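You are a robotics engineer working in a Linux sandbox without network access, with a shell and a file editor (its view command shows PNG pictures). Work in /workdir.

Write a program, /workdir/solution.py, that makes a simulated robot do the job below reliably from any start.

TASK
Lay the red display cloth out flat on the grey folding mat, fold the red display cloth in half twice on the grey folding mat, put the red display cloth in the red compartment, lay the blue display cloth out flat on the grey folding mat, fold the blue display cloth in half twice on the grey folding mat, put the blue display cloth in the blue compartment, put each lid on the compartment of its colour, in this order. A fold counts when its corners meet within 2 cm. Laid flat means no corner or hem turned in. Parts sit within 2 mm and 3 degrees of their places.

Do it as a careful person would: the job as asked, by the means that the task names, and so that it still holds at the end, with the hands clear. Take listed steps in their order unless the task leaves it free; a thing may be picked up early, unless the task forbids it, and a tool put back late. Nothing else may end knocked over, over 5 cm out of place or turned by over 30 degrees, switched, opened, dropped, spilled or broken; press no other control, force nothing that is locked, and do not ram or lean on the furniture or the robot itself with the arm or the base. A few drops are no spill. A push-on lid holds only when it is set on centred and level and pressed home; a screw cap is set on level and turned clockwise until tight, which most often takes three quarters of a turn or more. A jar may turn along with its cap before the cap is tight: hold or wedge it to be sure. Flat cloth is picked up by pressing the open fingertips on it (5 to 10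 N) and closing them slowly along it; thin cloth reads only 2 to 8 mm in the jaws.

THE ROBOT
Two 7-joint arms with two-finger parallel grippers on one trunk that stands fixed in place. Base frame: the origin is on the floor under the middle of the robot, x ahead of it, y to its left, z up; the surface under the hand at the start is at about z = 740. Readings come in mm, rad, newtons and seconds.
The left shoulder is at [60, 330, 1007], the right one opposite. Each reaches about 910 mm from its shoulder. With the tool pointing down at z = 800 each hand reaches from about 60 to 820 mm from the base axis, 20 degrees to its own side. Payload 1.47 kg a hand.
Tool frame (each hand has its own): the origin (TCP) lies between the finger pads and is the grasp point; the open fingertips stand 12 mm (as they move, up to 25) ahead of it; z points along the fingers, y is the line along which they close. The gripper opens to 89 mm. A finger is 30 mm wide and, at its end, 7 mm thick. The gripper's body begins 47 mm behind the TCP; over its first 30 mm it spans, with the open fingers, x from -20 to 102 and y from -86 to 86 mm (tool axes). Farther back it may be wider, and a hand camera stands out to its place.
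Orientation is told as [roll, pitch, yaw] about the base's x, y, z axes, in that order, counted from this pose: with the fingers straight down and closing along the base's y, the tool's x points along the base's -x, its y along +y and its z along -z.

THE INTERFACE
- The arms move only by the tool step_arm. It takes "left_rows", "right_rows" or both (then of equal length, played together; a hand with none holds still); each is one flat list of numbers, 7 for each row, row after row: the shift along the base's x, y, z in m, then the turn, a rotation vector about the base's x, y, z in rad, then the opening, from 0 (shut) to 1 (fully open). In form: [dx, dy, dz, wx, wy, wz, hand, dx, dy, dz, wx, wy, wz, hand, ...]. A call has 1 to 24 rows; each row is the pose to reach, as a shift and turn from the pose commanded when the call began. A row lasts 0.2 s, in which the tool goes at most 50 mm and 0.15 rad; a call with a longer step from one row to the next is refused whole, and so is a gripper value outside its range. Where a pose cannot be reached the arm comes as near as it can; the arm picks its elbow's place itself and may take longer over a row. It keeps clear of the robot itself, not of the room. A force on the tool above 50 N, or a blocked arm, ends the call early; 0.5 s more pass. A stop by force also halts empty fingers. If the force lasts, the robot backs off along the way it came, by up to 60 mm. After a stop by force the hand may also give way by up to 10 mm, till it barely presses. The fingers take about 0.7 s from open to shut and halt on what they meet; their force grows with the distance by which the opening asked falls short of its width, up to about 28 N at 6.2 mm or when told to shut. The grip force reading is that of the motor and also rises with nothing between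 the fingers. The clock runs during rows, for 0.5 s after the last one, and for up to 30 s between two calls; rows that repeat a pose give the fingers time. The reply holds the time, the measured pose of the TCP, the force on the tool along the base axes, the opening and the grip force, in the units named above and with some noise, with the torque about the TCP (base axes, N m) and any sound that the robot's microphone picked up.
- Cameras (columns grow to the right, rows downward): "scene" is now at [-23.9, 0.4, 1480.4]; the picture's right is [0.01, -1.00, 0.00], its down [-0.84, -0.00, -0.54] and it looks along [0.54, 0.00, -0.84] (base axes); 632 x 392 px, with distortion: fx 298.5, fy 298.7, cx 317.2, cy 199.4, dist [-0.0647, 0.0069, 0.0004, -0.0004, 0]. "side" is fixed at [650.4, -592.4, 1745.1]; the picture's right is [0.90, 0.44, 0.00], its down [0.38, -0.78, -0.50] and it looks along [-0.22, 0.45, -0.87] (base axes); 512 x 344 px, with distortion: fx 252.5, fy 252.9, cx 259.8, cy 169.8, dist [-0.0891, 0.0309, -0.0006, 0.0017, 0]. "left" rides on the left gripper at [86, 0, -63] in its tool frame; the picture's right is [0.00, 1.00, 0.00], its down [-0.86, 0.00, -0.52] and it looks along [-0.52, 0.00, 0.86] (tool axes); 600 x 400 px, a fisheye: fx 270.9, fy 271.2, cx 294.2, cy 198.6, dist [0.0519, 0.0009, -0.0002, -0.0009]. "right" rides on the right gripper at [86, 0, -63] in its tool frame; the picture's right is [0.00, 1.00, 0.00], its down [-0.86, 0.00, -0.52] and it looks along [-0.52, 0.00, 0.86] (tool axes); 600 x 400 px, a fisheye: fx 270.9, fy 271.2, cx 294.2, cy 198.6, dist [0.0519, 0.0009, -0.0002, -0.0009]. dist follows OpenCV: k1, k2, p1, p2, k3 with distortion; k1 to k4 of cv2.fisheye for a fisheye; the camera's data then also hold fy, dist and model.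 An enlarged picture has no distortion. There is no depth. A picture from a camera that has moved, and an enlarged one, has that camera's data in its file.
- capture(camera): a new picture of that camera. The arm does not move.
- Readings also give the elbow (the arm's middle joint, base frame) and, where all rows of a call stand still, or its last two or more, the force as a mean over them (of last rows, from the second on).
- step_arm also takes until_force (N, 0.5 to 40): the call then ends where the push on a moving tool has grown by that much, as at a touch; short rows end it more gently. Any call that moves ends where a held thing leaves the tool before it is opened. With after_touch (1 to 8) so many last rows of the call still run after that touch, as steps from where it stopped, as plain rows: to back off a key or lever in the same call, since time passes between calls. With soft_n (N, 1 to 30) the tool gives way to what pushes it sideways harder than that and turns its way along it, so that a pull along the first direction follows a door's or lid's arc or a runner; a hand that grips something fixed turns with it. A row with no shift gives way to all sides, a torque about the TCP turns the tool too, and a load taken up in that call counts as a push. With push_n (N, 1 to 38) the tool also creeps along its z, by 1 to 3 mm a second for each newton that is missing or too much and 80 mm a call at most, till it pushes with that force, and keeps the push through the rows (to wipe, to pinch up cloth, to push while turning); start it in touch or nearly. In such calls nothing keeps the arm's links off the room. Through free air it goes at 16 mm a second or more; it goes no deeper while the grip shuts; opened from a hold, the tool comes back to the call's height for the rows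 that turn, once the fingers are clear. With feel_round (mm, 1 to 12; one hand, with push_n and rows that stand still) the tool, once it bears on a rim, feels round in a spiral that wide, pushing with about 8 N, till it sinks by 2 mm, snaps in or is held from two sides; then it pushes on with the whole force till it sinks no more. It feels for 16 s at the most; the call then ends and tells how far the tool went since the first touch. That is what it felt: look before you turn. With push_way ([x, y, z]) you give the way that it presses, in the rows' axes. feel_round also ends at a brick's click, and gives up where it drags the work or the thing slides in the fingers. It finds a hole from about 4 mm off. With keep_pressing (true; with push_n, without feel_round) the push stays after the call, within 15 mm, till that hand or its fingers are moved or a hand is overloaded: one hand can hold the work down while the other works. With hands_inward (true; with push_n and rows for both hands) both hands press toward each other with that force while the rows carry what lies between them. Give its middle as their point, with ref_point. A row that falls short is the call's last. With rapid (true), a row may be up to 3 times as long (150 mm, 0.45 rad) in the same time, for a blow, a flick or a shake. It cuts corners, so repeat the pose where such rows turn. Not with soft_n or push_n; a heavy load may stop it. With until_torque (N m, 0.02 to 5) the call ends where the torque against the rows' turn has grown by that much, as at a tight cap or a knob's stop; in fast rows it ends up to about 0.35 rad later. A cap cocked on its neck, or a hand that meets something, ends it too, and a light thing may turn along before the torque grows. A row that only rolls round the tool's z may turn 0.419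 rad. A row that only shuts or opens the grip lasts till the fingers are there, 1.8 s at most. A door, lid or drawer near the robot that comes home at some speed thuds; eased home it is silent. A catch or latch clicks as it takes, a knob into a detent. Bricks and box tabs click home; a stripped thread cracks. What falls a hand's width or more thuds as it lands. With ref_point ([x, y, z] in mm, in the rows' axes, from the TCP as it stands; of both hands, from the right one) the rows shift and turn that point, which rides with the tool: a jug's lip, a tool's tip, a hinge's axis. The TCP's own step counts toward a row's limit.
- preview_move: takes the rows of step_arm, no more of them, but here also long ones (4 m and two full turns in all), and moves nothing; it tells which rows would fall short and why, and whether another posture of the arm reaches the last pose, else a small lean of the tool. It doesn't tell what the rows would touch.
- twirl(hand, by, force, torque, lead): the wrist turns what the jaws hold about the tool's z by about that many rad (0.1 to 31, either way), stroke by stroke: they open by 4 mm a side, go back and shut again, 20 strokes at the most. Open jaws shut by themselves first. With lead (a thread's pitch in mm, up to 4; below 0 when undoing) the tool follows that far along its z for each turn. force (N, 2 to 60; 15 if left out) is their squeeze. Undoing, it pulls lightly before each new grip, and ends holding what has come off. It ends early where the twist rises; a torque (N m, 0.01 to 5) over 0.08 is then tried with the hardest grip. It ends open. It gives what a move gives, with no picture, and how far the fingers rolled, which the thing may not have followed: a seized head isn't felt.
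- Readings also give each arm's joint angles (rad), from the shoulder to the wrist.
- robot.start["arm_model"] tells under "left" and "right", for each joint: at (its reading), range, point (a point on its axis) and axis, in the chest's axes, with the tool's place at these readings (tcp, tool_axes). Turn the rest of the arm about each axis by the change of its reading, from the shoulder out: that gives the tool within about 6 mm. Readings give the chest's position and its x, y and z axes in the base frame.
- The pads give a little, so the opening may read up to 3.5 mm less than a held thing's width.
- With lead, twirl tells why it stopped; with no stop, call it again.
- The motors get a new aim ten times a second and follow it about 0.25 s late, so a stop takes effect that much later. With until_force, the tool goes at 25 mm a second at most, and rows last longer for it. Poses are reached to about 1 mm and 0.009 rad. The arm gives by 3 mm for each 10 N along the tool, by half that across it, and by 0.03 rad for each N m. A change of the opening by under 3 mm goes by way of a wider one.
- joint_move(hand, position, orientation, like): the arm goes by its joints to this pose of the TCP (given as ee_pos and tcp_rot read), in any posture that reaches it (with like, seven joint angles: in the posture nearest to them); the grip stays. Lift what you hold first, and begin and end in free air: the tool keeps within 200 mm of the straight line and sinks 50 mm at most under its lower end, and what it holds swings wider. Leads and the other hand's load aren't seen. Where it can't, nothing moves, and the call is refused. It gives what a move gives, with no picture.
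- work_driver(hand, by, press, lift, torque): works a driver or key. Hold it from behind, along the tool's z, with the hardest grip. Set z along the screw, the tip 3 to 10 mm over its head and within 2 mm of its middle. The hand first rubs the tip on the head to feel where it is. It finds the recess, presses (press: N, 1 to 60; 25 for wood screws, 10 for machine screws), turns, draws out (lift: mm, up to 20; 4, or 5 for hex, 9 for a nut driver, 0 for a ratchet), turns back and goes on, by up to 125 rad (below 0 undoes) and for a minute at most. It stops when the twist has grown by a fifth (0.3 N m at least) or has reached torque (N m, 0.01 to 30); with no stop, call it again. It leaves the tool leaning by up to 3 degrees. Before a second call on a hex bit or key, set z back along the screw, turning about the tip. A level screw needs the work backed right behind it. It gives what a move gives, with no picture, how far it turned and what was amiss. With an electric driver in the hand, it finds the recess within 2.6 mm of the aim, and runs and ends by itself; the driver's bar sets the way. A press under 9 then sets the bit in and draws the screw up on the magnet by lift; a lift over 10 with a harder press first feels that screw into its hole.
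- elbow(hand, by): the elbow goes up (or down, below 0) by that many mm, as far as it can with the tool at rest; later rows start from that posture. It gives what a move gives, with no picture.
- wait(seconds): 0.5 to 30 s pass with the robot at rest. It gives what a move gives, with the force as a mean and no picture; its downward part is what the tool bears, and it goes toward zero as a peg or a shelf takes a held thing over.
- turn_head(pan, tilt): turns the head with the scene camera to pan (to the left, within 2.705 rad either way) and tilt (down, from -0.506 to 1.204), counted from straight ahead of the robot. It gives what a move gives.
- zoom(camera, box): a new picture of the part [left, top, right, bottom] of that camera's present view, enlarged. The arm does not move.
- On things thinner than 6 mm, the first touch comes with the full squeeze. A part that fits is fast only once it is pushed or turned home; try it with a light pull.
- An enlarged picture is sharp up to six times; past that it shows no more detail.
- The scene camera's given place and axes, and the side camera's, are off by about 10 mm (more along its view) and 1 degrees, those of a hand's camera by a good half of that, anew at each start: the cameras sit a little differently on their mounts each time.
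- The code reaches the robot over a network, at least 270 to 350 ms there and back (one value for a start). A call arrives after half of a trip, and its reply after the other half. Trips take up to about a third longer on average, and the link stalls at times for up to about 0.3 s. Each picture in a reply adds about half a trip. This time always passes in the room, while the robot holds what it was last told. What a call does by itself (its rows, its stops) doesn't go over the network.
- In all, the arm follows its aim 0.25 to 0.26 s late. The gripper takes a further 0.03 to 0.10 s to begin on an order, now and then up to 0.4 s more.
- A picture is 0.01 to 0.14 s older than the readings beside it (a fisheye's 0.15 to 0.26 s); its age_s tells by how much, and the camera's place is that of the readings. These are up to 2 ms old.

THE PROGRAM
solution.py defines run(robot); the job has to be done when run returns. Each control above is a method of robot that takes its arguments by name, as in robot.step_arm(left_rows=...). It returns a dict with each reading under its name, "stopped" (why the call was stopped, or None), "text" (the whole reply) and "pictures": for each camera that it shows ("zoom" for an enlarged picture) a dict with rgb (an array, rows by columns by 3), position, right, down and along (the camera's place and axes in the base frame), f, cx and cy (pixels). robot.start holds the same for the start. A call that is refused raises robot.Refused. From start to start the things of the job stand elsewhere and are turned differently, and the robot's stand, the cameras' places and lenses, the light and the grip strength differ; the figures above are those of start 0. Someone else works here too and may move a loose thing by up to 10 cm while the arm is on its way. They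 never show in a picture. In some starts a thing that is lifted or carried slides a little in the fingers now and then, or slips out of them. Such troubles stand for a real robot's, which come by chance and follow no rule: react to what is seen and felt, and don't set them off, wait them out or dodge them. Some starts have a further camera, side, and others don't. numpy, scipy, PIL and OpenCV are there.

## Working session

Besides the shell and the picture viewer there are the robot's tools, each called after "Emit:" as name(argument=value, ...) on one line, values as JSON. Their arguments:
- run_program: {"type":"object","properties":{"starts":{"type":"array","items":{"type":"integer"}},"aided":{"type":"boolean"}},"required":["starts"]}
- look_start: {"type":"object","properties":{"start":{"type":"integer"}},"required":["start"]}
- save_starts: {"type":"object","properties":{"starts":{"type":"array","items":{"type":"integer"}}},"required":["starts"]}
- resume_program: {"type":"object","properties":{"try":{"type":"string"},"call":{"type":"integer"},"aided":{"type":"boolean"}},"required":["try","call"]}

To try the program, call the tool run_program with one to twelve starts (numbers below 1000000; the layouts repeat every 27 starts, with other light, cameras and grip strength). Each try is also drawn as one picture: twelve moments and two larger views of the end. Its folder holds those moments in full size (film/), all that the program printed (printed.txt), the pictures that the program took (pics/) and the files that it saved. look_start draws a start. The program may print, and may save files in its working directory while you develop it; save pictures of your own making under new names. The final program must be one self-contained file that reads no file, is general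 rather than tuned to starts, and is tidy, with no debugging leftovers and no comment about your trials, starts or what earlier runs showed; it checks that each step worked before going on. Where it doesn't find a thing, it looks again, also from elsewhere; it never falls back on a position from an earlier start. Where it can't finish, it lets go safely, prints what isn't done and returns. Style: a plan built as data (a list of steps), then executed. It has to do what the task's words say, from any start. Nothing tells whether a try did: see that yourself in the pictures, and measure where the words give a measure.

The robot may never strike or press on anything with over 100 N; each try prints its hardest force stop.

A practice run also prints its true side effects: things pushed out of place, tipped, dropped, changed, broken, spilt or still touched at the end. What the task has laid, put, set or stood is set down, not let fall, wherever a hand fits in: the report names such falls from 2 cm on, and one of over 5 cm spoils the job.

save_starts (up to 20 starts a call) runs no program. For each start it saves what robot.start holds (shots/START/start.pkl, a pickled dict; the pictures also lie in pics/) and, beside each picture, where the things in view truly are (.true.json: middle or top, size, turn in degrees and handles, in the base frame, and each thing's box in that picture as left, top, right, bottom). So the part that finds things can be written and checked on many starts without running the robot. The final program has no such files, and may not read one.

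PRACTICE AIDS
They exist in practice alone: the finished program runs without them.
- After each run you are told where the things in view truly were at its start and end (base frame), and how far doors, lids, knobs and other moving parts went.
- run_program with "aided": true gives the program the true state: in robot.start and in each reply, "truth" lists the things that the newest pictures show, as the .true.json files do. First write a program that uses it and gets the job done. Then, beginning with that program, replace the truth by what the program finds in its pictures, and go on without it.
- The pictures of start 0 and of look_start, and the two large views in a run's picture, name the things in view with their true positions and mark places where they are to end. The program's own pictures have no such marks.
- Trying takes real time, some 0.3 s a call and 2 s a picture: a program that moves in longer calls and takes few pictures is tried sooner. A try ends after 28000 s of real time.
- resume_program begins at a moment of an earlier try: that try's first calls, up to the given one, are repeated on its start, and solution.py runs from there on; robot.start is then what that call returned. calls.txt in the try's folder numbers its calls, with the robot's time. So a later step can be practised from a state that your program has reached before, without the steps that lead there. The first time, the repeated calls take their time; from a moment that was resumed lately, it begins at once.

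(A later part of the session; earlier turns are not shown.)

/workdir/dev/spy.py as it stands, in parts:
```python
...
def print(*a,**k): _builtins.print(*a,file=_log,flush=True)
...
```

```bash
cd /workdir; f(){ awk -v a=$2 -v b=$3 '/^#/{n=substr($1,2)+0} n>=a&&n<=b&&/CLOTH|^Trying|^Done|BOX/{print n,$0}' runs/064_start$1/log.txt | sed 's/   CLOTH [a-z]* spread//; s/, /,/g; s/\. / /g; s/  */ /g' | cut -c1-150; echo; }; f 79 290 490; f 83 230 360; f 80 160 460; f 95 120 330
```

```text
301 0.39 sides [ 1 367 0 367.] cut [7 7 2 2.] TRUE 0.39 766.0 [[371,-131,761],[495,41,766],[374,230,751],[481,62,761]]
310 0.84 sides [228 238 255 241.] cut [3 6 2 8.] TRUE 0.81 769.0 [[313,-110,757],[355,116,743],[608,82,744],[526,-126,755]]
322 0.97 sides [250 254 256 239.] cut [4 3 2 3.] TRUE 0.92 757.0 [[600,-157,744],[606,92,753],[359,109,753],[354,-115,743]]
326 0.98 sides [250 254 257 239.] cut [4 3 2 1.] TRUE 0.93 756.0 [[599,-157,745],[606,92,753],[353,110,747],[356,-113,743]]
335 0.98 sides [246 243 253 253.] cut [3 3 3 7.] TRUE 0.93 759.0 [[370,-130,759],[349,110,743],[603,132,743],[604,-96,754]]
339 0.99 sides [246 243 256 252.] cut [3 2 2 2.] TRUE 0.94 759.0 [[370,-130,759],[347,116,743],[603,132,743],[604,-96,754]]
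349 0.98 sides [252 256 255 240.] cut [3 5 1 2.] TRUE 0.92 757.0 [[597,-149,743],[603,103,750],[356,109,757],[350,-113,743]]
354 0.99 sides [252 256 256 239.] cut [4 5 1 1.] TRUE 0.94 756.0 [[597,-149,743],[603,103,750],[349,112,748],[352,-112,743]]
364 0.99 sides [246 243 257 253.] cut [2 2 2 8.] TRUE 0.95 755.0 [[366,-133,755],[356,109,747],[607,121,745],[600,-106,754]]
368 1.00 sides [246 243 257 254.] cut [2 2 2 3.] TRUE 0.95 755.0 [[366,-133,755],[351,115,744],[607,121,744],[600,-106,754]]
377 0.97 sides [247 258 250 240.] cut [2 5 2 2.] TRUE 0.91 757.0 [[599,-150,743],[602,101,750],[360,107,757],[355,-119,743]]
381 0.98 sides [252 258 253 238.] cut [3 5 2 2.] TRUE 0.93 756.0 [[598,-151,743],[602,101,750],[352,110,746],[353,-114,743]]
389 0.46 sides [ 0 323 130 270.] cut [10 10 14 15.] TRUE 0.45 771.0 [[454,82,769],[464,-117,745],[459,41,753],[430,178,741]]
400 0.51 sides [ 1 275 215 338.] cut [11 11 21 4.] TRUE 0.49 770.0 [[514,17,764],[351,-150,749],[492,0,757],[369,168,765]]
409 0.80 sides [257 254 184 244.] cut [ 4 2 8 17.] TRUE 0.76 774.0 [[363,-130,752],[602,-69,750],[500,157,759],[360,104,769]]
419 0.98 sides [257 254 240 247.] cut [3 2 3 2.] TRUE 0.92 761.0 [[615,-132,754],[366,-136,744],[356,106,752],[585,113,761]]
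423 0.99 sides [257 254 242 248.] cut [4 2 3 2.] TRUE 0.93 761.0 [[615,-132,754],[366,-135,743],[355,110,746],[586,113,761]]
434 0.96 sides [247 252 254 252.] cut [ 2 14 2 4.] TRUE 0.91 763.0 [[354,-137,747],[582,-135,745],[607,117,748],[356,111,743]]
438 0.96 sides [244 252 253 253.] cut [ 2 13 1 4.] TRUE 0.91 756.0 [[355,-138,748],[581,-135,745],[607,117,748],[356,111,743]]
442 Trying again: the cloth is not in the fingers.
448 0.93 sides [240 245 247 252.] cut [2 6 1 4.] TRUE 0.89 760.0 [[372,-129,748],[603,-133,746],[632,109,756],[390,118,743]]
449 BOXFIT [ 0.81 -1.62 -0 ] 1.0
459 0.99 sides [253 254 244 253.] cut [1 2 1 1.] TRUE 0.95 756.0 [[353,-132,751],[604,-130,747],[604,120,756],[367,114,743]]
463 0.99 sides [253 254 242 254.] cut [3 2 1 4.] TRUE 0.93 756.0 [[353,-135,747],[601,-130,746],[596,121,756],[371,111,743]]
472 0.99 sides [254 256 243 253.] cut [10 1 3 1.] TRUE 0.93 758.0 [[603,-145,746],[365,-131,758],[353,112,755],[590,107,754]]
476 0.99 sides [254 255 243 252.] cut [1 1 3 1.] TRUE 0.93 757.0 [[603,-144,746],[351,-135,750],[353,112,755],[590,107,754]]
486 0.99 sides [253 255 251 249.] cut [2 3 1 5.] TRUE 0.95 754.0 [[352,-131,743],[603,-135,744],[609,120,749],[359,112,743]]
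490 0.99 sides [251 253 251 252.] cut [4 3 1 3.] TRUE 0.95 754.0 [[352,-134,744],[597,-136,744],[608,117,750],[358,116,743]]
490 Done: lay the blue cloth out flat on the mat.

238 1.01 sides [250 251 255 255.] cut [ 5 11 7 10.] TRUE 0.96 757.0 [[482,199,756],[482,-49,757],[718,-31,743],[716,205,743]]
247 1.00 sides [246 253 253 260.] cut [ 5 11 7 3.] TRUE 0.95 757.0 [[497,230,754],[498,-22,757],[732,-14,743],[741,225,743]]
256 0.81 sides [190 260 207 260.] cut [10 4 4 3.] TRUE 0.77 770.0 [[671,180,743],[636,-73,745],[505,-38,753],[502,199,747]]
267 0.99 sides [245 256 244 259.] cut [ 2 4 10 4.] TRUE 0.95 755.0 [[484,201,753],[482,-52,755],[719,-42,747],[710,197,744]]
271 0.99 sides [245 255 245 259.] cut [ 3 4 10 4.] TRUE 0.95 755.0 [[484,201,753],[482,-52,755],[719,-42,747],[709,197,743]]
280 1.00 sides [248 260 256 253.] cut [10 3 3 9.] TRUE 0.96 754.0 [[718,174,743],[698,-82,744],[454,-44,748],[473,181,751]]
291 0.99 sides [245 258 247 258.] cut [3 6 8 3.] TRUE 0.94 756.0 [[485,201,753],[475,-52,754],[709,-53,752],[715,188,743]]
296 0.99 sides [245 259 247 258.] cut [ 2 6 10 3.] TRUE 0.94 756.0 [[485,201,753],[475,-52,754],[709,-53,752],[712,187,743]]
305 0.99 sides [244 259 246 259.] cut [ 2 2 3 11.] TRUE 0.94 750.0 [[707,198,743],[708,-58,743],[477,-56,750],[487,188,749]]
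309 0.98 sides [244 259 244 254.] cut [2 3 3 2.] TRUE 0.95 750.0 [[707,198,743],[708,-58,743],[477,-56,750],[478,195,749]]
320 0.53 sides [156 298 37 283.] cut [22 7 20 17.] TRUE 0.51 766.0 [[610,-4,743],[548,107,746],[581,295,749],[561,167,743]]
330 0.59 sides [198 253 91 317.] cut [ 7 21 19 20.] TRUE 0.57 767.0 [[473,-62,743],[591,135,753],[518,279,741],[616,87,743]]
339 0.99 sides [242 256 250 257.] cut [20 7 2 1.] TRUE 0.94 758.0 [[695,-76,743],[718,170,755],[477,202,757],[480,-22,753]]
345 1.01 sides [256 256 251 257.] cut [5 3 2 1.] TRUE 0.95 760.0 [[695,-80,746],[718,170,755],[477,203,756],[450,-40,760]]
354 1.03 sides [257 258 255 257.] cut [2 9 3 3.] TRUE 0.98 752.0 [[480,-55,744],[478,200,744],[732,205,745],[732,-43,743]]
358 1.03 sides [258 259 256 256.] cut [1 7 4 3.] TRUE 0.98 752.0 [[480,-55,745],[478,200,744],[732,205,745],[733,-45,745]]
358 Done: lay the red cloth out flat on the mat.

162 0.99 sides [251 260 246 246.] cut [ 5 3 13 2.] TRUE 0.94 760.0 [[622,-135,743],[599,111,743],[372,108,760],[370,-122,747]]
166 1.00 sides [250 259 251 254.] cut [ 6 4 10 1.] TRUE 0.96 755.0 [[635,-119,743],[615,124,743],[379,124,754],[385,-116,747]]
175 0.93 sides [234 256 230 263.] cut [1 6 3 1.] TRUE 0.89 762.0 [[399,-135,749],[393,111,751],[612,125,743],[615,-118,754]]
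188 1.01 sides [251 261 252 255.] cut [ 4 4 11 3.] TRUE 0.96 760.0 [[618,-145,743],[607,102,743],[380,112,760],[369,-130,748]]
192 0.99 sides [247 257 250 257.] cut [ 4 4 10 3.] TRUE 0.93 761.0 [[625,-134,743],[614,109,743],[389,119,761],[380,-124,748]]
201 0.93 sides [242 258 232 259.] cut [2 6 3 1.] TRUE 0.9 760.0 [[395,-139,753],[394,105,749],[614,126,743],[617,-122,754]]
213 0.99 sides [250 261 251 254.] cut [ 5 4 11 2.] TRUE 0.95 761.0 [[619,-146,743],[604,101,743],[375,108,761],[370,-132,748]]
217 1.00 sides [249 259 253 258.] cut [ 4 4 10 2.] TRUE 0.96 763.0 [[623,-138,743],[610,108,743],[380,112,763],[376,-131,748]]
226 0.93 sides [238 257 230 262.] cut [2 6 1 2.] TRUE 0.9 761.0 [[396,-135,751],[394,112,751],[615,128,743],[614,-120,754]]
235 0.52 sides [149 257 86 343.] cut [17 20 31 9.] TRUE 0.5 768.0 [[385,163,766],[514,8,750],[511,-138,754],[457,4,756]]
247 0.52 sides [ 0 332 122 354.] cut [ 7 7 35 7.] TRUE 0.5 773.0 [[361,195,748],[501,42,758],[385,-142,750],[523,47,743]]
258 0.45 sides [ 6 289 148 325.] cut [ 9 5 21 17.] TRUE 0.44 776.0 [[516,-156,743],[588,48,743],[450,146,743],[530,81,749]]
267 0.49 sides [ 18 346 4 347.] cut [ 8 0 10 13.] TRUE 0.48 766.0 [[338,-138,746],[515,-13,743],[393,185,751],[515,33,754]]
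277 0.85 sides [226 258 244 230.] cut [ 3 9 3 11.] TRUE 0.81 774.0 [[359,-121,747],[369,89,749],[601,122,743],[564,-125,754]]
287 0.96 sides [249 250 252 255.] cut [ 4 3 12 2.] TRUE 0.92 755.0 [[619,-146,745],[601,92,744],[367,111,752],[373,-131,748]]
292 0.98 sides [248 252 253 258.] cut [ 5 3 10 2.] TRUE 0.92 755.0 [[619,-147,745],[606,95,743],[370,113,754],[373,-131,748]]
303 1.01 sides [254 258 250 254.] cut [5 6 2 9.] TRUE 0.97 755.0 [[385,-133,743],[381,106,753],[613,145,743],[629,-100,755]]
309 1.01 sides [256 256 249 255.] cut [5 2 2 8.] TRUE 0.97 752.0 [[385,-133,743],[377,107,750],[611,147,743],[635,-104,751]]
309 Done: lay the red cloth out flat on the mat.
325 0.52 sides [138 259 126 261.] cut [ 2 12 8 3.] TRUE 0.51 757.0 [[629,-88,756],[576,136,745],[584,145,743],[604,-109,751]]
328 0.53 sides [139 261 126 260.] cut [ 2 13 7 2.] TRUE 0.51 757.0 [[629,-88,756],[576,136,745],[584,145,743],[604,-109,751]]
337 0.92 sides [231 259 221 262.] cut [2 2 2 3.] TRUE 0.87 760.0 [[383,-128,760],[386,111,747],[595,130,744],[597,-125,750]]
349 0.88 sides [262 218 260 229.] cut [4 3 1 1.] TRUE 0.83 761.0 [[372,-105,744],[614,-91,751],[634,108,755],[378,103,748]]
361 0.90 sides [259 232 256 212.] cut [3 3 1 3.] TRUE 0.85 758.0 [[612,-137,758],[376,-95,746],[375,91,749],[631,75,745]]
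374 0.88 sides [262 218 250 235.] cut [ 3 3 2 10.] TRUE 0.83 759.0 [[371,-116,748],[612,-67,751],[614,129,750],[378,101,759]]
383 0.51 sides [ 16 289 136 348.] cut [ 0 10 17 20.] TRUE 0.5 764.0 [[422,203,745],[460,-7,750],[507,-137,748],[486,43,753]]
394 0.49 sides [ 0 363 1 363.] cut [10 10 14 15.] TRUE 0.47 765.0 [[395,226,742],[488,46,750],[362,-129,764],[516,31,765]]
404 0.98 sides [248 258 254 251.] cut [ 2 10 1 13.] TRUE 0.93 756.0 [[606,147,751],[599,-97,751],[373,-128,753],[355,109,743]]
411 1.01 sides [251 259 258 256.] cut [1 9 2 5.] TRUE 0.97 755.0 [[612,141,750],[608,-105,750],[376,-133,753],[356,115,744]]
420 1.02 sides [245 254 257 259.] cut [3 2 5 2.] TRUE 0.97 756.0 [[380,112,746],[377,-134,743],[614,-165,745],[634,85,745]]
424 1.01 sides [249 254 255 258.] cut [10 2 5 2.] TRUE 0.96 755.0 [[379,111,745],[381,-134,743],[614,-164,745],[632,85,745]]
433 1.00 sides [249 258 255 255.] cut [2 5 3 8.] TRUE 0.95 755.0 [[621,122,743],[605,-123,754],[370,-137,754],[372,104,750]]
439 0.98 sides [250 258 246 250.] cut [1 5 4 8.] TRUE 0.94 754.0 [[568,164,741],[524,-79,754],[287,-57,753],[332,180,748]]
449 0.99 sides [247 256 249 248.] cut [3 3 9 5.] TRUE 0.94 755.0 [[370,118,753],[378,-118,743],[622,-129,743],[607,115,743]]
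453 0.99 sides [247 256 248 249.] cut [3 3 9 4.] TRUE 0.94 755.0 [[370,118,753],[378,-118,743],[622,-129,743],[606,116,743]]

120 0.50 sides [128 262 118 252.] cut [2 5 7 3.] TRUE 0.49 766.0 [[581,11,752],[579,-236,747],[576,-248,743],[594,8,743]]
129 0.38 sides [ 95 265 102 261.] cut [7 7 6 6.] TRUE 0.36 765.0 [[359,18,749],[390,-229,761],[386,-235,763],[380,15,747]]
132 Trying again: the cloth is not in the fingers.
137 0.38 sides [ 93 264 104 264.] cut [7 8 5 7.] TRUE 0.37 765.0 [[359,18,751],[391,-229,761],[387,-234,763],[380,15,748]]
138 BOXFIT [ 1.42 -0.93 0 ] 0.96
153 0.28 sides [ 5 261 104 286.] cut [ 7 12 6 5.] TRUE 0.28 789.0 [[462,-32,743],[434,-260,775],[439,-254,766],[445,-22,743]]
163 0.68 sides [221 255 129 275.] cut [ 2 4 11 18.] TRUE 0.65 770.0 [[447,1,752],[358,-196,757],[542,-119,747],[448,109,749]]
174 0.78 sides [257 182 254 220.] cut [ 3 11 10 1.] TRUE 0.74 768.0 [[569,-108,749],[351,-200,752],[347,3,749],[590,-6,743]]
183 0.80 sides [256 193 252 220.] cut [ 4 6 10 2.] TRUE 0.76 768.0 [[579,-128,747],[357,-202,755],[347,-4,754],[587,-5,743]]
189 Trying again: the hands would meet.
194 0.71 sides [258 171 256 183.] cut [ 8 9 10 2.] TRUE 0.68 780.0 [[590,-184,743],[365,-217,755],[356,-56,749],[602,-64,743]]
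195 BOXFIT [ 1.43 -0.86 -0 ] 0.96
203 0.32 sides [ 51 309 73 307.] cut [ 3 23 19 14.] TRUE 0.32 781.0 [[396,64,760],[369,-4,766],[390,-233,746],[387,-12,753]]
212 0.29 sides [ 0 351 9 349.] cut [10 10 17 11.] TRUE 0.29 781.0 [[376,84,755],[420,-45,750],[356,-253,756],[405,-41,743]]
220 0.33 sides [ 0 342 2 342.] cut [ 4 4 20 19.] TRUE 0.33 770.0 [[406,96,748],[414,-24,750],[396,-229,750],[386,-28,743]]
233 0.51 sides [ 0 368 0 368.] cut [ 9 9 11 11.] TRUE 0.5 762.0 [[336,125,757],[477,-57,743],[345,-241,745],[458,-53,751]]
243 0.84 sides [212 253 215 257.] cut [ 1 0 11 4.] TRUE 0.8 768.0 [[389,8,766],[384,-225,745],[580,-246,751],[564,-4,749]]
255 0.87 sides [217 255 218 256.] cut [ 3 1 11 3.] TRUE 0.81 759.0 [[373,22,756],[369,-220,746],[571,-231,751],[554,14,750]]
259 Trying again: a move ended early: out of reach.
264 0.32 sides [228 90 233 105.] cut [13 4 19 19.] TRUE 0.31 770.0 [[381,-153,756],[412,-220,752],[561,-103,754],[541,-69,750]]
265 BOXFIT [ 1.41 -0.85 -0 ] 0.96
277 0.35 sides [126 201 144 164.] cut [21 9 8 19.] TRUE 0.34 774.0 [[374,-18,750],[313,-48,765],[390,-198,754],[418,-165,753]]
286 0.48 sides [ 28 267 139 310.] cut [15 23 2 6.] TRUE 0.47 772.0 [[353,-223,743],[378,-59,755],[439,61,744],[453,-1,751]]
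294 0.44 sides [ 59 262 140 302.] cut [24 13 14 19.] TRUE 0.43 776.0 [[332,68,741],[420,-31,746],[420,-228,762],[422,11,753]]
303 0.43 sides [ 56 316 76 323.] cut [14 24 14 15.] TRUE 0.42 773.0 [[383,72,751],[308,-66,759],[361,-248,744],[402,-25,756]]
311 0.45 sides [119 328 12 300.] cut [22 2 24 20.] TRUE 0.45 772.0 [[375,97,752],[392,-46,749],[414,-229,743],[345,-78,743]]
323 0.51 sides [ 2 365 1 365.] cut [ 6 4 12 12.] TRUE 0.51 758.0 [[376,124,753],[458,-85,751],[342,-236,750],[438,-46,743]]
```

```bash
cd /workdir; cat > dev/f12.py <<'E'
exec(open('dev/f11.py').read().split("if __name__")[0])
S=[a for a in A if 'LM' in a and len(a['LM'])==5];print(len(S))
t2=np.array([pdist(a['M'][:,:2]).max() for a in S]);t3=np.array([pdist(a['M']).max() for a in S])
B=[a for a in A if 'B' in a and 'M' in a and pdist(a['B'][:,:2]).max()<50]
D=np.array([(a['B']-a['B'][0])-(a['M']-a['M'][0]) for a in B]);print(len(B),np.median(D,0).ravel(),D.std(0).ravel())
p2=np.array([np.mean([pdist((a['M']+d)[:,:2]).max()<20 for d in D]) for a in S])*(t2<20);p3=np.array([np.mean([pdist(a['M']+d).max()<20 for d in D]) for a in S])*(t3<20)
def meas(a,sh,k=1):
    L=a['LM'].astype(float);L[3:]=np.minimum(L[3:]+sh,-1)*k;return pdist(L).max()
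for sh in((0,0),(2,0),(3,-2),(4,-2),(4,-4),(6,-4),(4,-6),(6,-7)):
    m=np.array([meas(a,sh) for a in S]);print(sh,'r %.2f %.2f'%(np.corrcoef(np.minimum(m,30),np.minimum(t2,30))[0,1],np.corrcoef(np.minimum(m,30),p2)[0,1]),*('| %d: n%d bad2 %d bad3 %d p2 %.1f p3 %.1f'%(th,(m<=th).sum(),(t2[m<=th]>=20).sum(),(t3[m<=th]>=20).sum(),p2[m<=th].sum(),p3[m<=th].sum()) for th in(13,15,17,19)))
for a in sorted((a for a in B if 'LM' in a and len(a['LM'])==5),key=lambda a:a['gB']):
    print(a['tag'],'gB %.0f m %.0f'%(a['gB'],meas(a,(4,-4))),'hid',(a['LM'][3:]+(4,-4)).tolist(),'M %.0f/%.0f B %.0f/%.0f'%(pdist(a['M'][:,:2]).max(),pdist(a['M']).max(),pdist(a['B'][:,:2]).max(),pdist(a['B']).max()),a['sM'],a['sB'],'h %.0f %.0f'%(a['ghR'],a['ghL']),'b',a.get('bunch',0))
print('best shifts')
for name,T in(('63B',[a for a in A if a['run']==63 and a['v']=='B' and 'M' in a]),('64',[a for a in A if a['run']==64 and 'M' in a])):
    X=np.array([a['M'] for a in T],float);res=[]
    def sc(Y,k):
        g=lambda Z:np.linalg.norm(Z[...,:,None,:k]-Z[...,None,:,:k],axis=-1).max((-1,-2));s=lambda x:1/(1+np.exp((x-19)/1.5))
        return (s(g(Y))[:,None]*s(g(Y[:,None]+D))).mean()
    for x2 in(-3,0,3,6):
      for y2 in(-6,-3,0,3):
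        for x in(-6,-3,0,3,6):
          for y in(-6,-3,0,3):
            Y=X+[[0,0,0],[x2,y2,0],[x,y,0],[x,y,0]];res.append((round(sc(Y,2)+sc(Y,3),2),round(sc(Y,2),2),x2,y2,x,y))
    print(name,len(T),'now %.2f %.2f'%(sc(X,2),sc(X,3)),np.array(sorted(res)[::-1][:4]).round(2).tolist())
E
timeout 200 python3 dev/f12.py | sed 's/, /,/g'
```

```text
73
37 [ 0.  0.  0. -7.  3.  0. -7.  2.  1. -8.  2.  1.] [0.  0.  0.  4.  3.9 1.7 7.2 4.5 2.4 6.6 6.1 2.4]
(0,0) r 0.53 -0.43 | 13: n15 bad2 1 bad3 3 p2 9.1 p3 6.8 | 15: n30 bad2 5 bad3 9 p2 15.8 p3 11.9 | 17: n39 bad2 9 bad3 14 p2 18.1 p3 13.0 | 19: n46 bad2 10 bad3 16 p2 22.1 p3 15.7
(2,0) r 0.58 -0.49 | 13: n21 bad2 2 bad3 4 p2 12.7 p3 10.0 | 15: n30 bad2 5 bad3 9 p2 15.8 p3 11.9 | 17: n43 bad2 9 bad3 14 p2 20.9 p3 15.0 | 19: n50 bad2 10 bad3 17 p2 24.1 p3 17.0
(3,-2) r 0.62 -0.53 | 13: n24 bad2 3 bad3 5 p2 14.3 p3 11.4 | 15: n32 bad2 5 bad3 9 p2 17.1 p3 12.6 | 17: n44 bad2 9 bad3 14 p2 21.6 p3 15.5 | 19: n52 bad2 10 bad3 19 p2 25.8 p3 17.0
(4,-2) r 0.63 -0.55 | 13: n24 bad2 3 bad3 5 p2 14.3 p3 11.4 | 15: n32 bad2 5 bad3 9 p2 17.1 p3 12.6 | 17: n45 bad2 9 bad3 14 p2 22.2 p3 16.1 | 19: n55 bad2 10 bad3 20 p2 27.4 p3 18.4
(4,-4) r 0.65 -0.58 | 13: n25 bad2 3 bad3 5 p2 14.9 p3 11.7 | 15: n34 bad2 5 bad3 9 p2 18.5 p3 13.7 | 17: n45 bad2 9 bad3 15 p2 22.7 p3 15.9 | 19: n54 bad2 9 bad3 19 p2 27.4 p3 18.4
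(6,-4) r 0.67 -0.60 | 13: n26 bad2 3 bad3 5 p2 15.6 p3 12.1 | 15: n36 bad2 6 bad3 11 p2 19.7 p3 14.1 | 17: n47 bad2 9 bad3 15 p2 24.2 p3 17.3 | 19: n54 bad2 9 bad3 19 p2 27.4 p3 18.4
(4,-6) r 0.66 -0.60 | 13: n20 bad2 2 bad3 3 p2 12.3 p3 10.5 | 15: n33 bad2 6 bad3 9 p2 17.7 p3 13.6 | 17: n46 bad2 9 bad3 15 p2 23.5 p3 16.6 | 19: n53 bad2 9 bad3 19 p2 27.1 p3 18.2
(6,-7) r 0.67 -0.62 | 13: n21 bad2 1 bad3 2 p2 13.6 p3 11.2 | 15: n33 bad2 5 bad3 8 p2 18.6 p3 14.4 | 17: n46 bad2 8 bad3 15 p2 24.1 p3 17.2 | 19: n53 bad2 9 bad3 19 p2 27.1 p3 18.2
64_84:381 gB 1 m 12 hid [[-7,-5],[-3,-14]] M 33/33 B 37/37 [132.0,134.0,133.0,133.0] [126.0,130.0,130.0,129.0] h 8 12 b 0
63_75:369 gB 3 m 10 hid [[-2,-1],[-12,-3]] M 12/18 B 11/17 [132.0,132.0,136.0,133.0] [125.0,127.0,133.0,120.0] h 8 11 b 0
63_61:383 gB 3 m 12 hid [[-4,-13],[-8,-12]] M 18/18 B 18/19 [134.0,136.0,136.0,137.0] [133.0,132.0,134.0,128.0] h 5 5 b 0
63_67:368 gB 5 m 20 hid [[-6,-16],[-3,-21]] M 23/25 B 22/28 [133.0,137.0,137.0,142.0] [139.0,131.0,139.0,126.0] h 9 9 b 2
64_79:94 gB 6 m 9 hid [[-7,-7],[0,-10]] M 13/14 B 12/13 [132.0,136.0,131.0,135.0] [134.0,135.0,134.0,125.0] h 6 8 b 2
63_61:463 gB 6 m 17 hid [[-9,-14],[-10,-12]] M 20/24 B 19/19 [138.0,133.0,140.0,139.0] [136.0,134.0,137.0,132.0] h 4 4 b 0
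63_77:98 gB 7 m 7 hid [[-3,-5],[-3,-6]] M 10/12 B 13/14 [136.0,134.0,133.0,134.0] [129.0,133.0,133.0,133.0] h 5 9 b 0
63_65:146 gB 7 m 5 hid [[-3,-3],[-4,-4]] M 11/12 B 13/13 [135.0,136.0,138.0,134.0] [133.0,134.0,135.0,128.0] h 8 2 b 0
64_78:354 gB 8 m 12 hid [[2,-1],[4,-5]] M 9/14 B 16/17 [131.0,134.0,131.0,131.0] [129.0,132.0,134.0,125.0] h 5 7 b 0
64_81:69 gB 9 m 9 hid [[-7,-7],[-8,-7]] M 11/11 B 16/16 [134.0,136.0,135.0,133.0] [129.0,135.0,133.0,135.0] h 4 5 b 0
63_65:408 gB 9 m 12 hid [[-6,-2],[-9,-1]] M 15/20 B 7/15 [133.0,135.0,139.0,135.0] [129.0,131.0,133.0,127.0] h 5 4 b 0
63_77:508 gB 9 m 15 hid [[-5,-12],[-9,-13]] M 18/21 B 21/21 [134.0,135.0,132.0,132.0] [124.0,134.0,138.0,125.0] h 7 13 b 0
63_62:113 gB 9 m 16 hid [[-1,-7],[-6,-7]] M 16/16 B 14/14 [132.0,138.0,131.0,132.0] [124.0,133.0,134.0,135.0] h 6 6 b 0
64_86:270 gB 12 m 15 hid [[-5,-14],[-6,-14]] M 18/19 B 28/28 [134.0,141.0,135.0,137.0] [136.0,133.0,139.0,124.0] h 8 4 b 0
63_63:104 gB 12 m 13 hid [[4,-10],[-3,-9]] M 17/21 B 19/23 [131.0,135.0,130.0,129.0] [128.0,131.0,134.0,120.0] h 8 8 b 0
63_69:351 gB 13 m 12 hid [[-2,0],[-4,0]] M 11/13 B 11/11 [132.0,134.0,135.0,131.0] [130.0,132.0,134.0,130.0] h 6 3 b 0
63_57:297 gB 13 m 19 hid [[7,-19],[1,-18]] M 18/19 B 17/19 [132.0,141.0,136.0,130.0] [127.0,129.0,140.0,128.0] h 5 10 b 0
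63_70:79 gB 15 m 12 hid [[-6,-5],[-12,-9]] M 13/18 B 15/21 [133.0,132.0,125.0,135.0] [132.0,134.0,125.0,136.0] h 12 8 b 1
63_69:216 gB 15 m 12 hid [[-5,-13],[-3,-11]] M 17/21 B 8/16 [135.0,131.0,143.0,132.0] [134.0,132.0,134.0,126.0] h 3 3 b 0
63_63:282 gB 17 m 15 hid [[-4,-5],[-5,-3]] M 20/28 B 23/33 [131.0,135.0,132.0,131.0] [125.0,132.0,134.0,127.0] h 8 8 b 0
63_67:263 gB 18 m 13 hid [[0,-5],[-5,-7]] M 13/14 B 20/23 [131.0,134.0,130.0,131.0] [127.0,128.0,135.0,127.0] h 8 6 b 0
64_82:156 gB 18 m 5 hid [[-3,1],[-1,-1]] M 13/13 B 20/20 [132.0,133.0,137.0,133.0] [134.0,132.0,135.0,129.0] h 5 4 b 0
64_87:147 gB 21 m 11 hid [[-5,-9],[-10,-10]] M 13/14 B 19/20 [136.0,136.0,134.0,135.0] [130.0,134.0,137.0,135.0] h 14 9 b 1
64_81:288 gB 21 m 8 hid [[0,2],[1,-6]] M 13/16 B 16/21 [133.0,134.0,129.0,134.0] [130.0,136.0,133.0,137.0] h 9 14 b 0
63_72:296 gB 22 m 11 hid [[-5,-11],[-9,-6]] M 21/22 B 23/24 [133.0,133.0,137.0,130.0] [125.0,128.0,138.0,128.0] h 5 11 b 0
63_67:101 gB 23 m 11 hid [[0,-9],[-6,-4]] M 15/16 B 21/22 [134.0,136.0,130.0,134.0] [126.0,135.0,143.0,121.0] h 5 16 b 0
63_69:109 gB 24 m 14 hid [[5,-14],[-2,-9]] M 29/33 B 44/46 [132.0,136.0,132.0,130.0] [125.0,129.0,131.0,128.0] h 3 10 b 0
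64_78:189 gB 25 m 4 hid [[-4,-2],[2,-1]] M 11/23 B 21/27 [133.0,131.0,130.0,130.0] [129.0,134.0,131.0,122.0] h 7 7 b 0
64_82:391 gB 26 m 16 hid [[2,-1],[6,-3]] M 16/16 B 28/28 [135.0,135.0,129.0,134.0] [130.0,132.0,140.0,114.0] h 7 7 b 0
63_65:232 gB 34 m 16 hid [[-7,-4],[-8,-5]] M 20/20 B 30/30 [134.0,140.0,142.0,138.0] [127.0,134.0,137.0,133.0] h 4 3 b 0
best shifts
63B 19 now 0.34 0.23 [[0.59,0.34,0.0,3.0,-3.0,3.0],[0.59,0.34,0.0,0.0,-3.0,0.0],[0.59,0.34,-3.0,0.0,-3.0,0.0],[0.58,0.34,0.0,3.0,-3.0,0.0]]
64 36 now 0.32 0.19 [[0.58,0.37,6.0,-3.0,3.0,0.0],[0.57,0.37,6.0,-3.0,0.0,0.0],[0.57,0.37,6.0,-6.0,3.0,0.0],[0.57,0.37,3.0,-3.0,0.0,0.0]]
```

```bash
cd /workdir; cat build.sh; wc -l dev/*.py solution.py; cat dev/plan.py
```

```text
#!/bin/bash
cd /workdir; cat dev/head.py dev/motion.py dev/vision.py dev/cloth.py dev/job.py dev/plan.py "$@" > solution.py; python3 -m py_compile solution.py && python3 dev/names.py
    10 dev/aim.py
    42 dev/all.py
    11 dev/cc.py
   188 dev/cloth.py
   153 dev/cloth_026.py
   157 dev/cloth_040.py
   180 dev/cloth_042.py
   181 dev/cloth_044.py
   186 dev/cloth_062.py
   186 dev/cloth_063.py
     8 dev/ed.py
    70 dev/exp1.py
     8 dev/exp10.py
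    20 dev/exp11.py
     9 dev/exp12.py
    16 dev/exp13.py
     7 dev/exp14.py
    25 dev/exp15.py
    45 dev/exp2.py
    11 dev/exp3.py
    23 dev/exp4.py
    13 dev/exp5.py
     8 dev/exp6.py
     7 dev/exp7.py
    15 dev/exp8.py
    23 dev/exp9.py
    10 dev/f1.py
    39 dev/f10.py
    44 dev/f11.py
    24 dev/f12.py
    16 dev/f2.py
    18 dev/f3.py
    20 dev/f4.py
    12 dev/f5.py
    20 dev/f6.py
    23 dev/f7.py
    19 dev/f8.py
    25 dev/f9.py
    18 dev/flat.py
    15 dev/flat2.py
    21 dev/folds.py
    22 dev/gap.py
    16 dev/gt.py
    72 dev/head.py
    19 dev/hp.py
   728 dev/job.py
   424 dev/job_008.py
   503 dev/job_014.py
   521 dev/job_023.py
   543 dev/job_026.py
   534 dev/job_029.py
   560 dev/job_035.py
   591 dev/job_040.py
   633 dev/job_041.py
   640 dev/job_042.py
   645 dev/job_043.py
   679 dev/job_044.py
   711 dev/job_057.py
   715 dev/job_062.py
   723 dev/job_063.py
    21 dev/layers.py
    79 dev/lib0.py
    28 dev/lib7.py
    28 dev/lib8.py
    24 dev/looks.py
    12 dev/m.py
    23 dev/mkres.py
    44 dev/mock.py
   242 dev/motion.py
   156 dev/motion_old.py
    11 dev/names.py
    16 dev/pk.py
    21 dev/pk2.py
    38 dev/plan.py
     9 dev/pv.py
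    15 dev/pv2.py
     9 dev/res.py
    14 dev/sheet.py
    17 dev/snaps.py
     9 dev/sp.py
   116 dev/spy.py
    23 dev/st.py
    12 dev/stat1.py
    28 dev/story.py
    14 dev/t1.py
    13 dev/t2.py
    19 dev/t3.py
    10 dev/t4.py
     6 dev/t5.py
    13 dev/t6.py
    13 dev/t7.py
    12 dev/t8.py
    22 dev/t9.py
   377 dev/vision.py
    17 dev/why.py
  1777 solution.py
 14493 total


# ---------------------------------------------------------------- the plan

# back tells how many steps to go back when the cloth has come unfolded. After PATIENCE seconds nothing is done over.
Step = namedtuple("Step", "words action arguments tries back")
PATIENCE = 4000

PLAN = [
    Step("find the mat and the box", Job.survey, (), 3, 0),
    *(step for colour in COLOURS for step in (
        Step(f"lay the {colour} cloth out flat on the mat", Job.lay_flat, (colour,), 6, 0),
        Step(f"fold the {colour} cloth in half", Job.fold_once, (colour,), 15, 1),
        Step(f"fold the {colour} cloth in half again", Job.fold_again, (colour,), 15, 2),
        Step(f"put the {colour} cloth in the {colour} compartment", Job.stow, (colour,), 15, 3))),
    *(Step(f"put the {colour} lid on the {colour} compartment", Job.put_lid, (colour,), 6, 0) for colour in COLOURS),
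]


def run(robot):
    job, done, setbacks = Job(robot), 0, Counter()
    while done < len(PLAN):
        step = PLAN[done]
        try:
            step.action(job, *step.arguments)
            print(f"Done: {step.words}.")
            done += 1
        except (Setback, robot.Refused) as setback:
            print(f"Could not {step.words}: {setback}.")
            job.let_go()
            setbacks[step] += 1
            if setbacks[step] == step.tries or (step.action is not Job.put_lid and job.arms.reading["time_s"] > PATIENCE):
                break
            if isinstance(setback, Unfolded):
                done -= step.back
    job.withdraw()
    for step in PLAN[done:]:
        print(f"Not done: {step.words}.")
```

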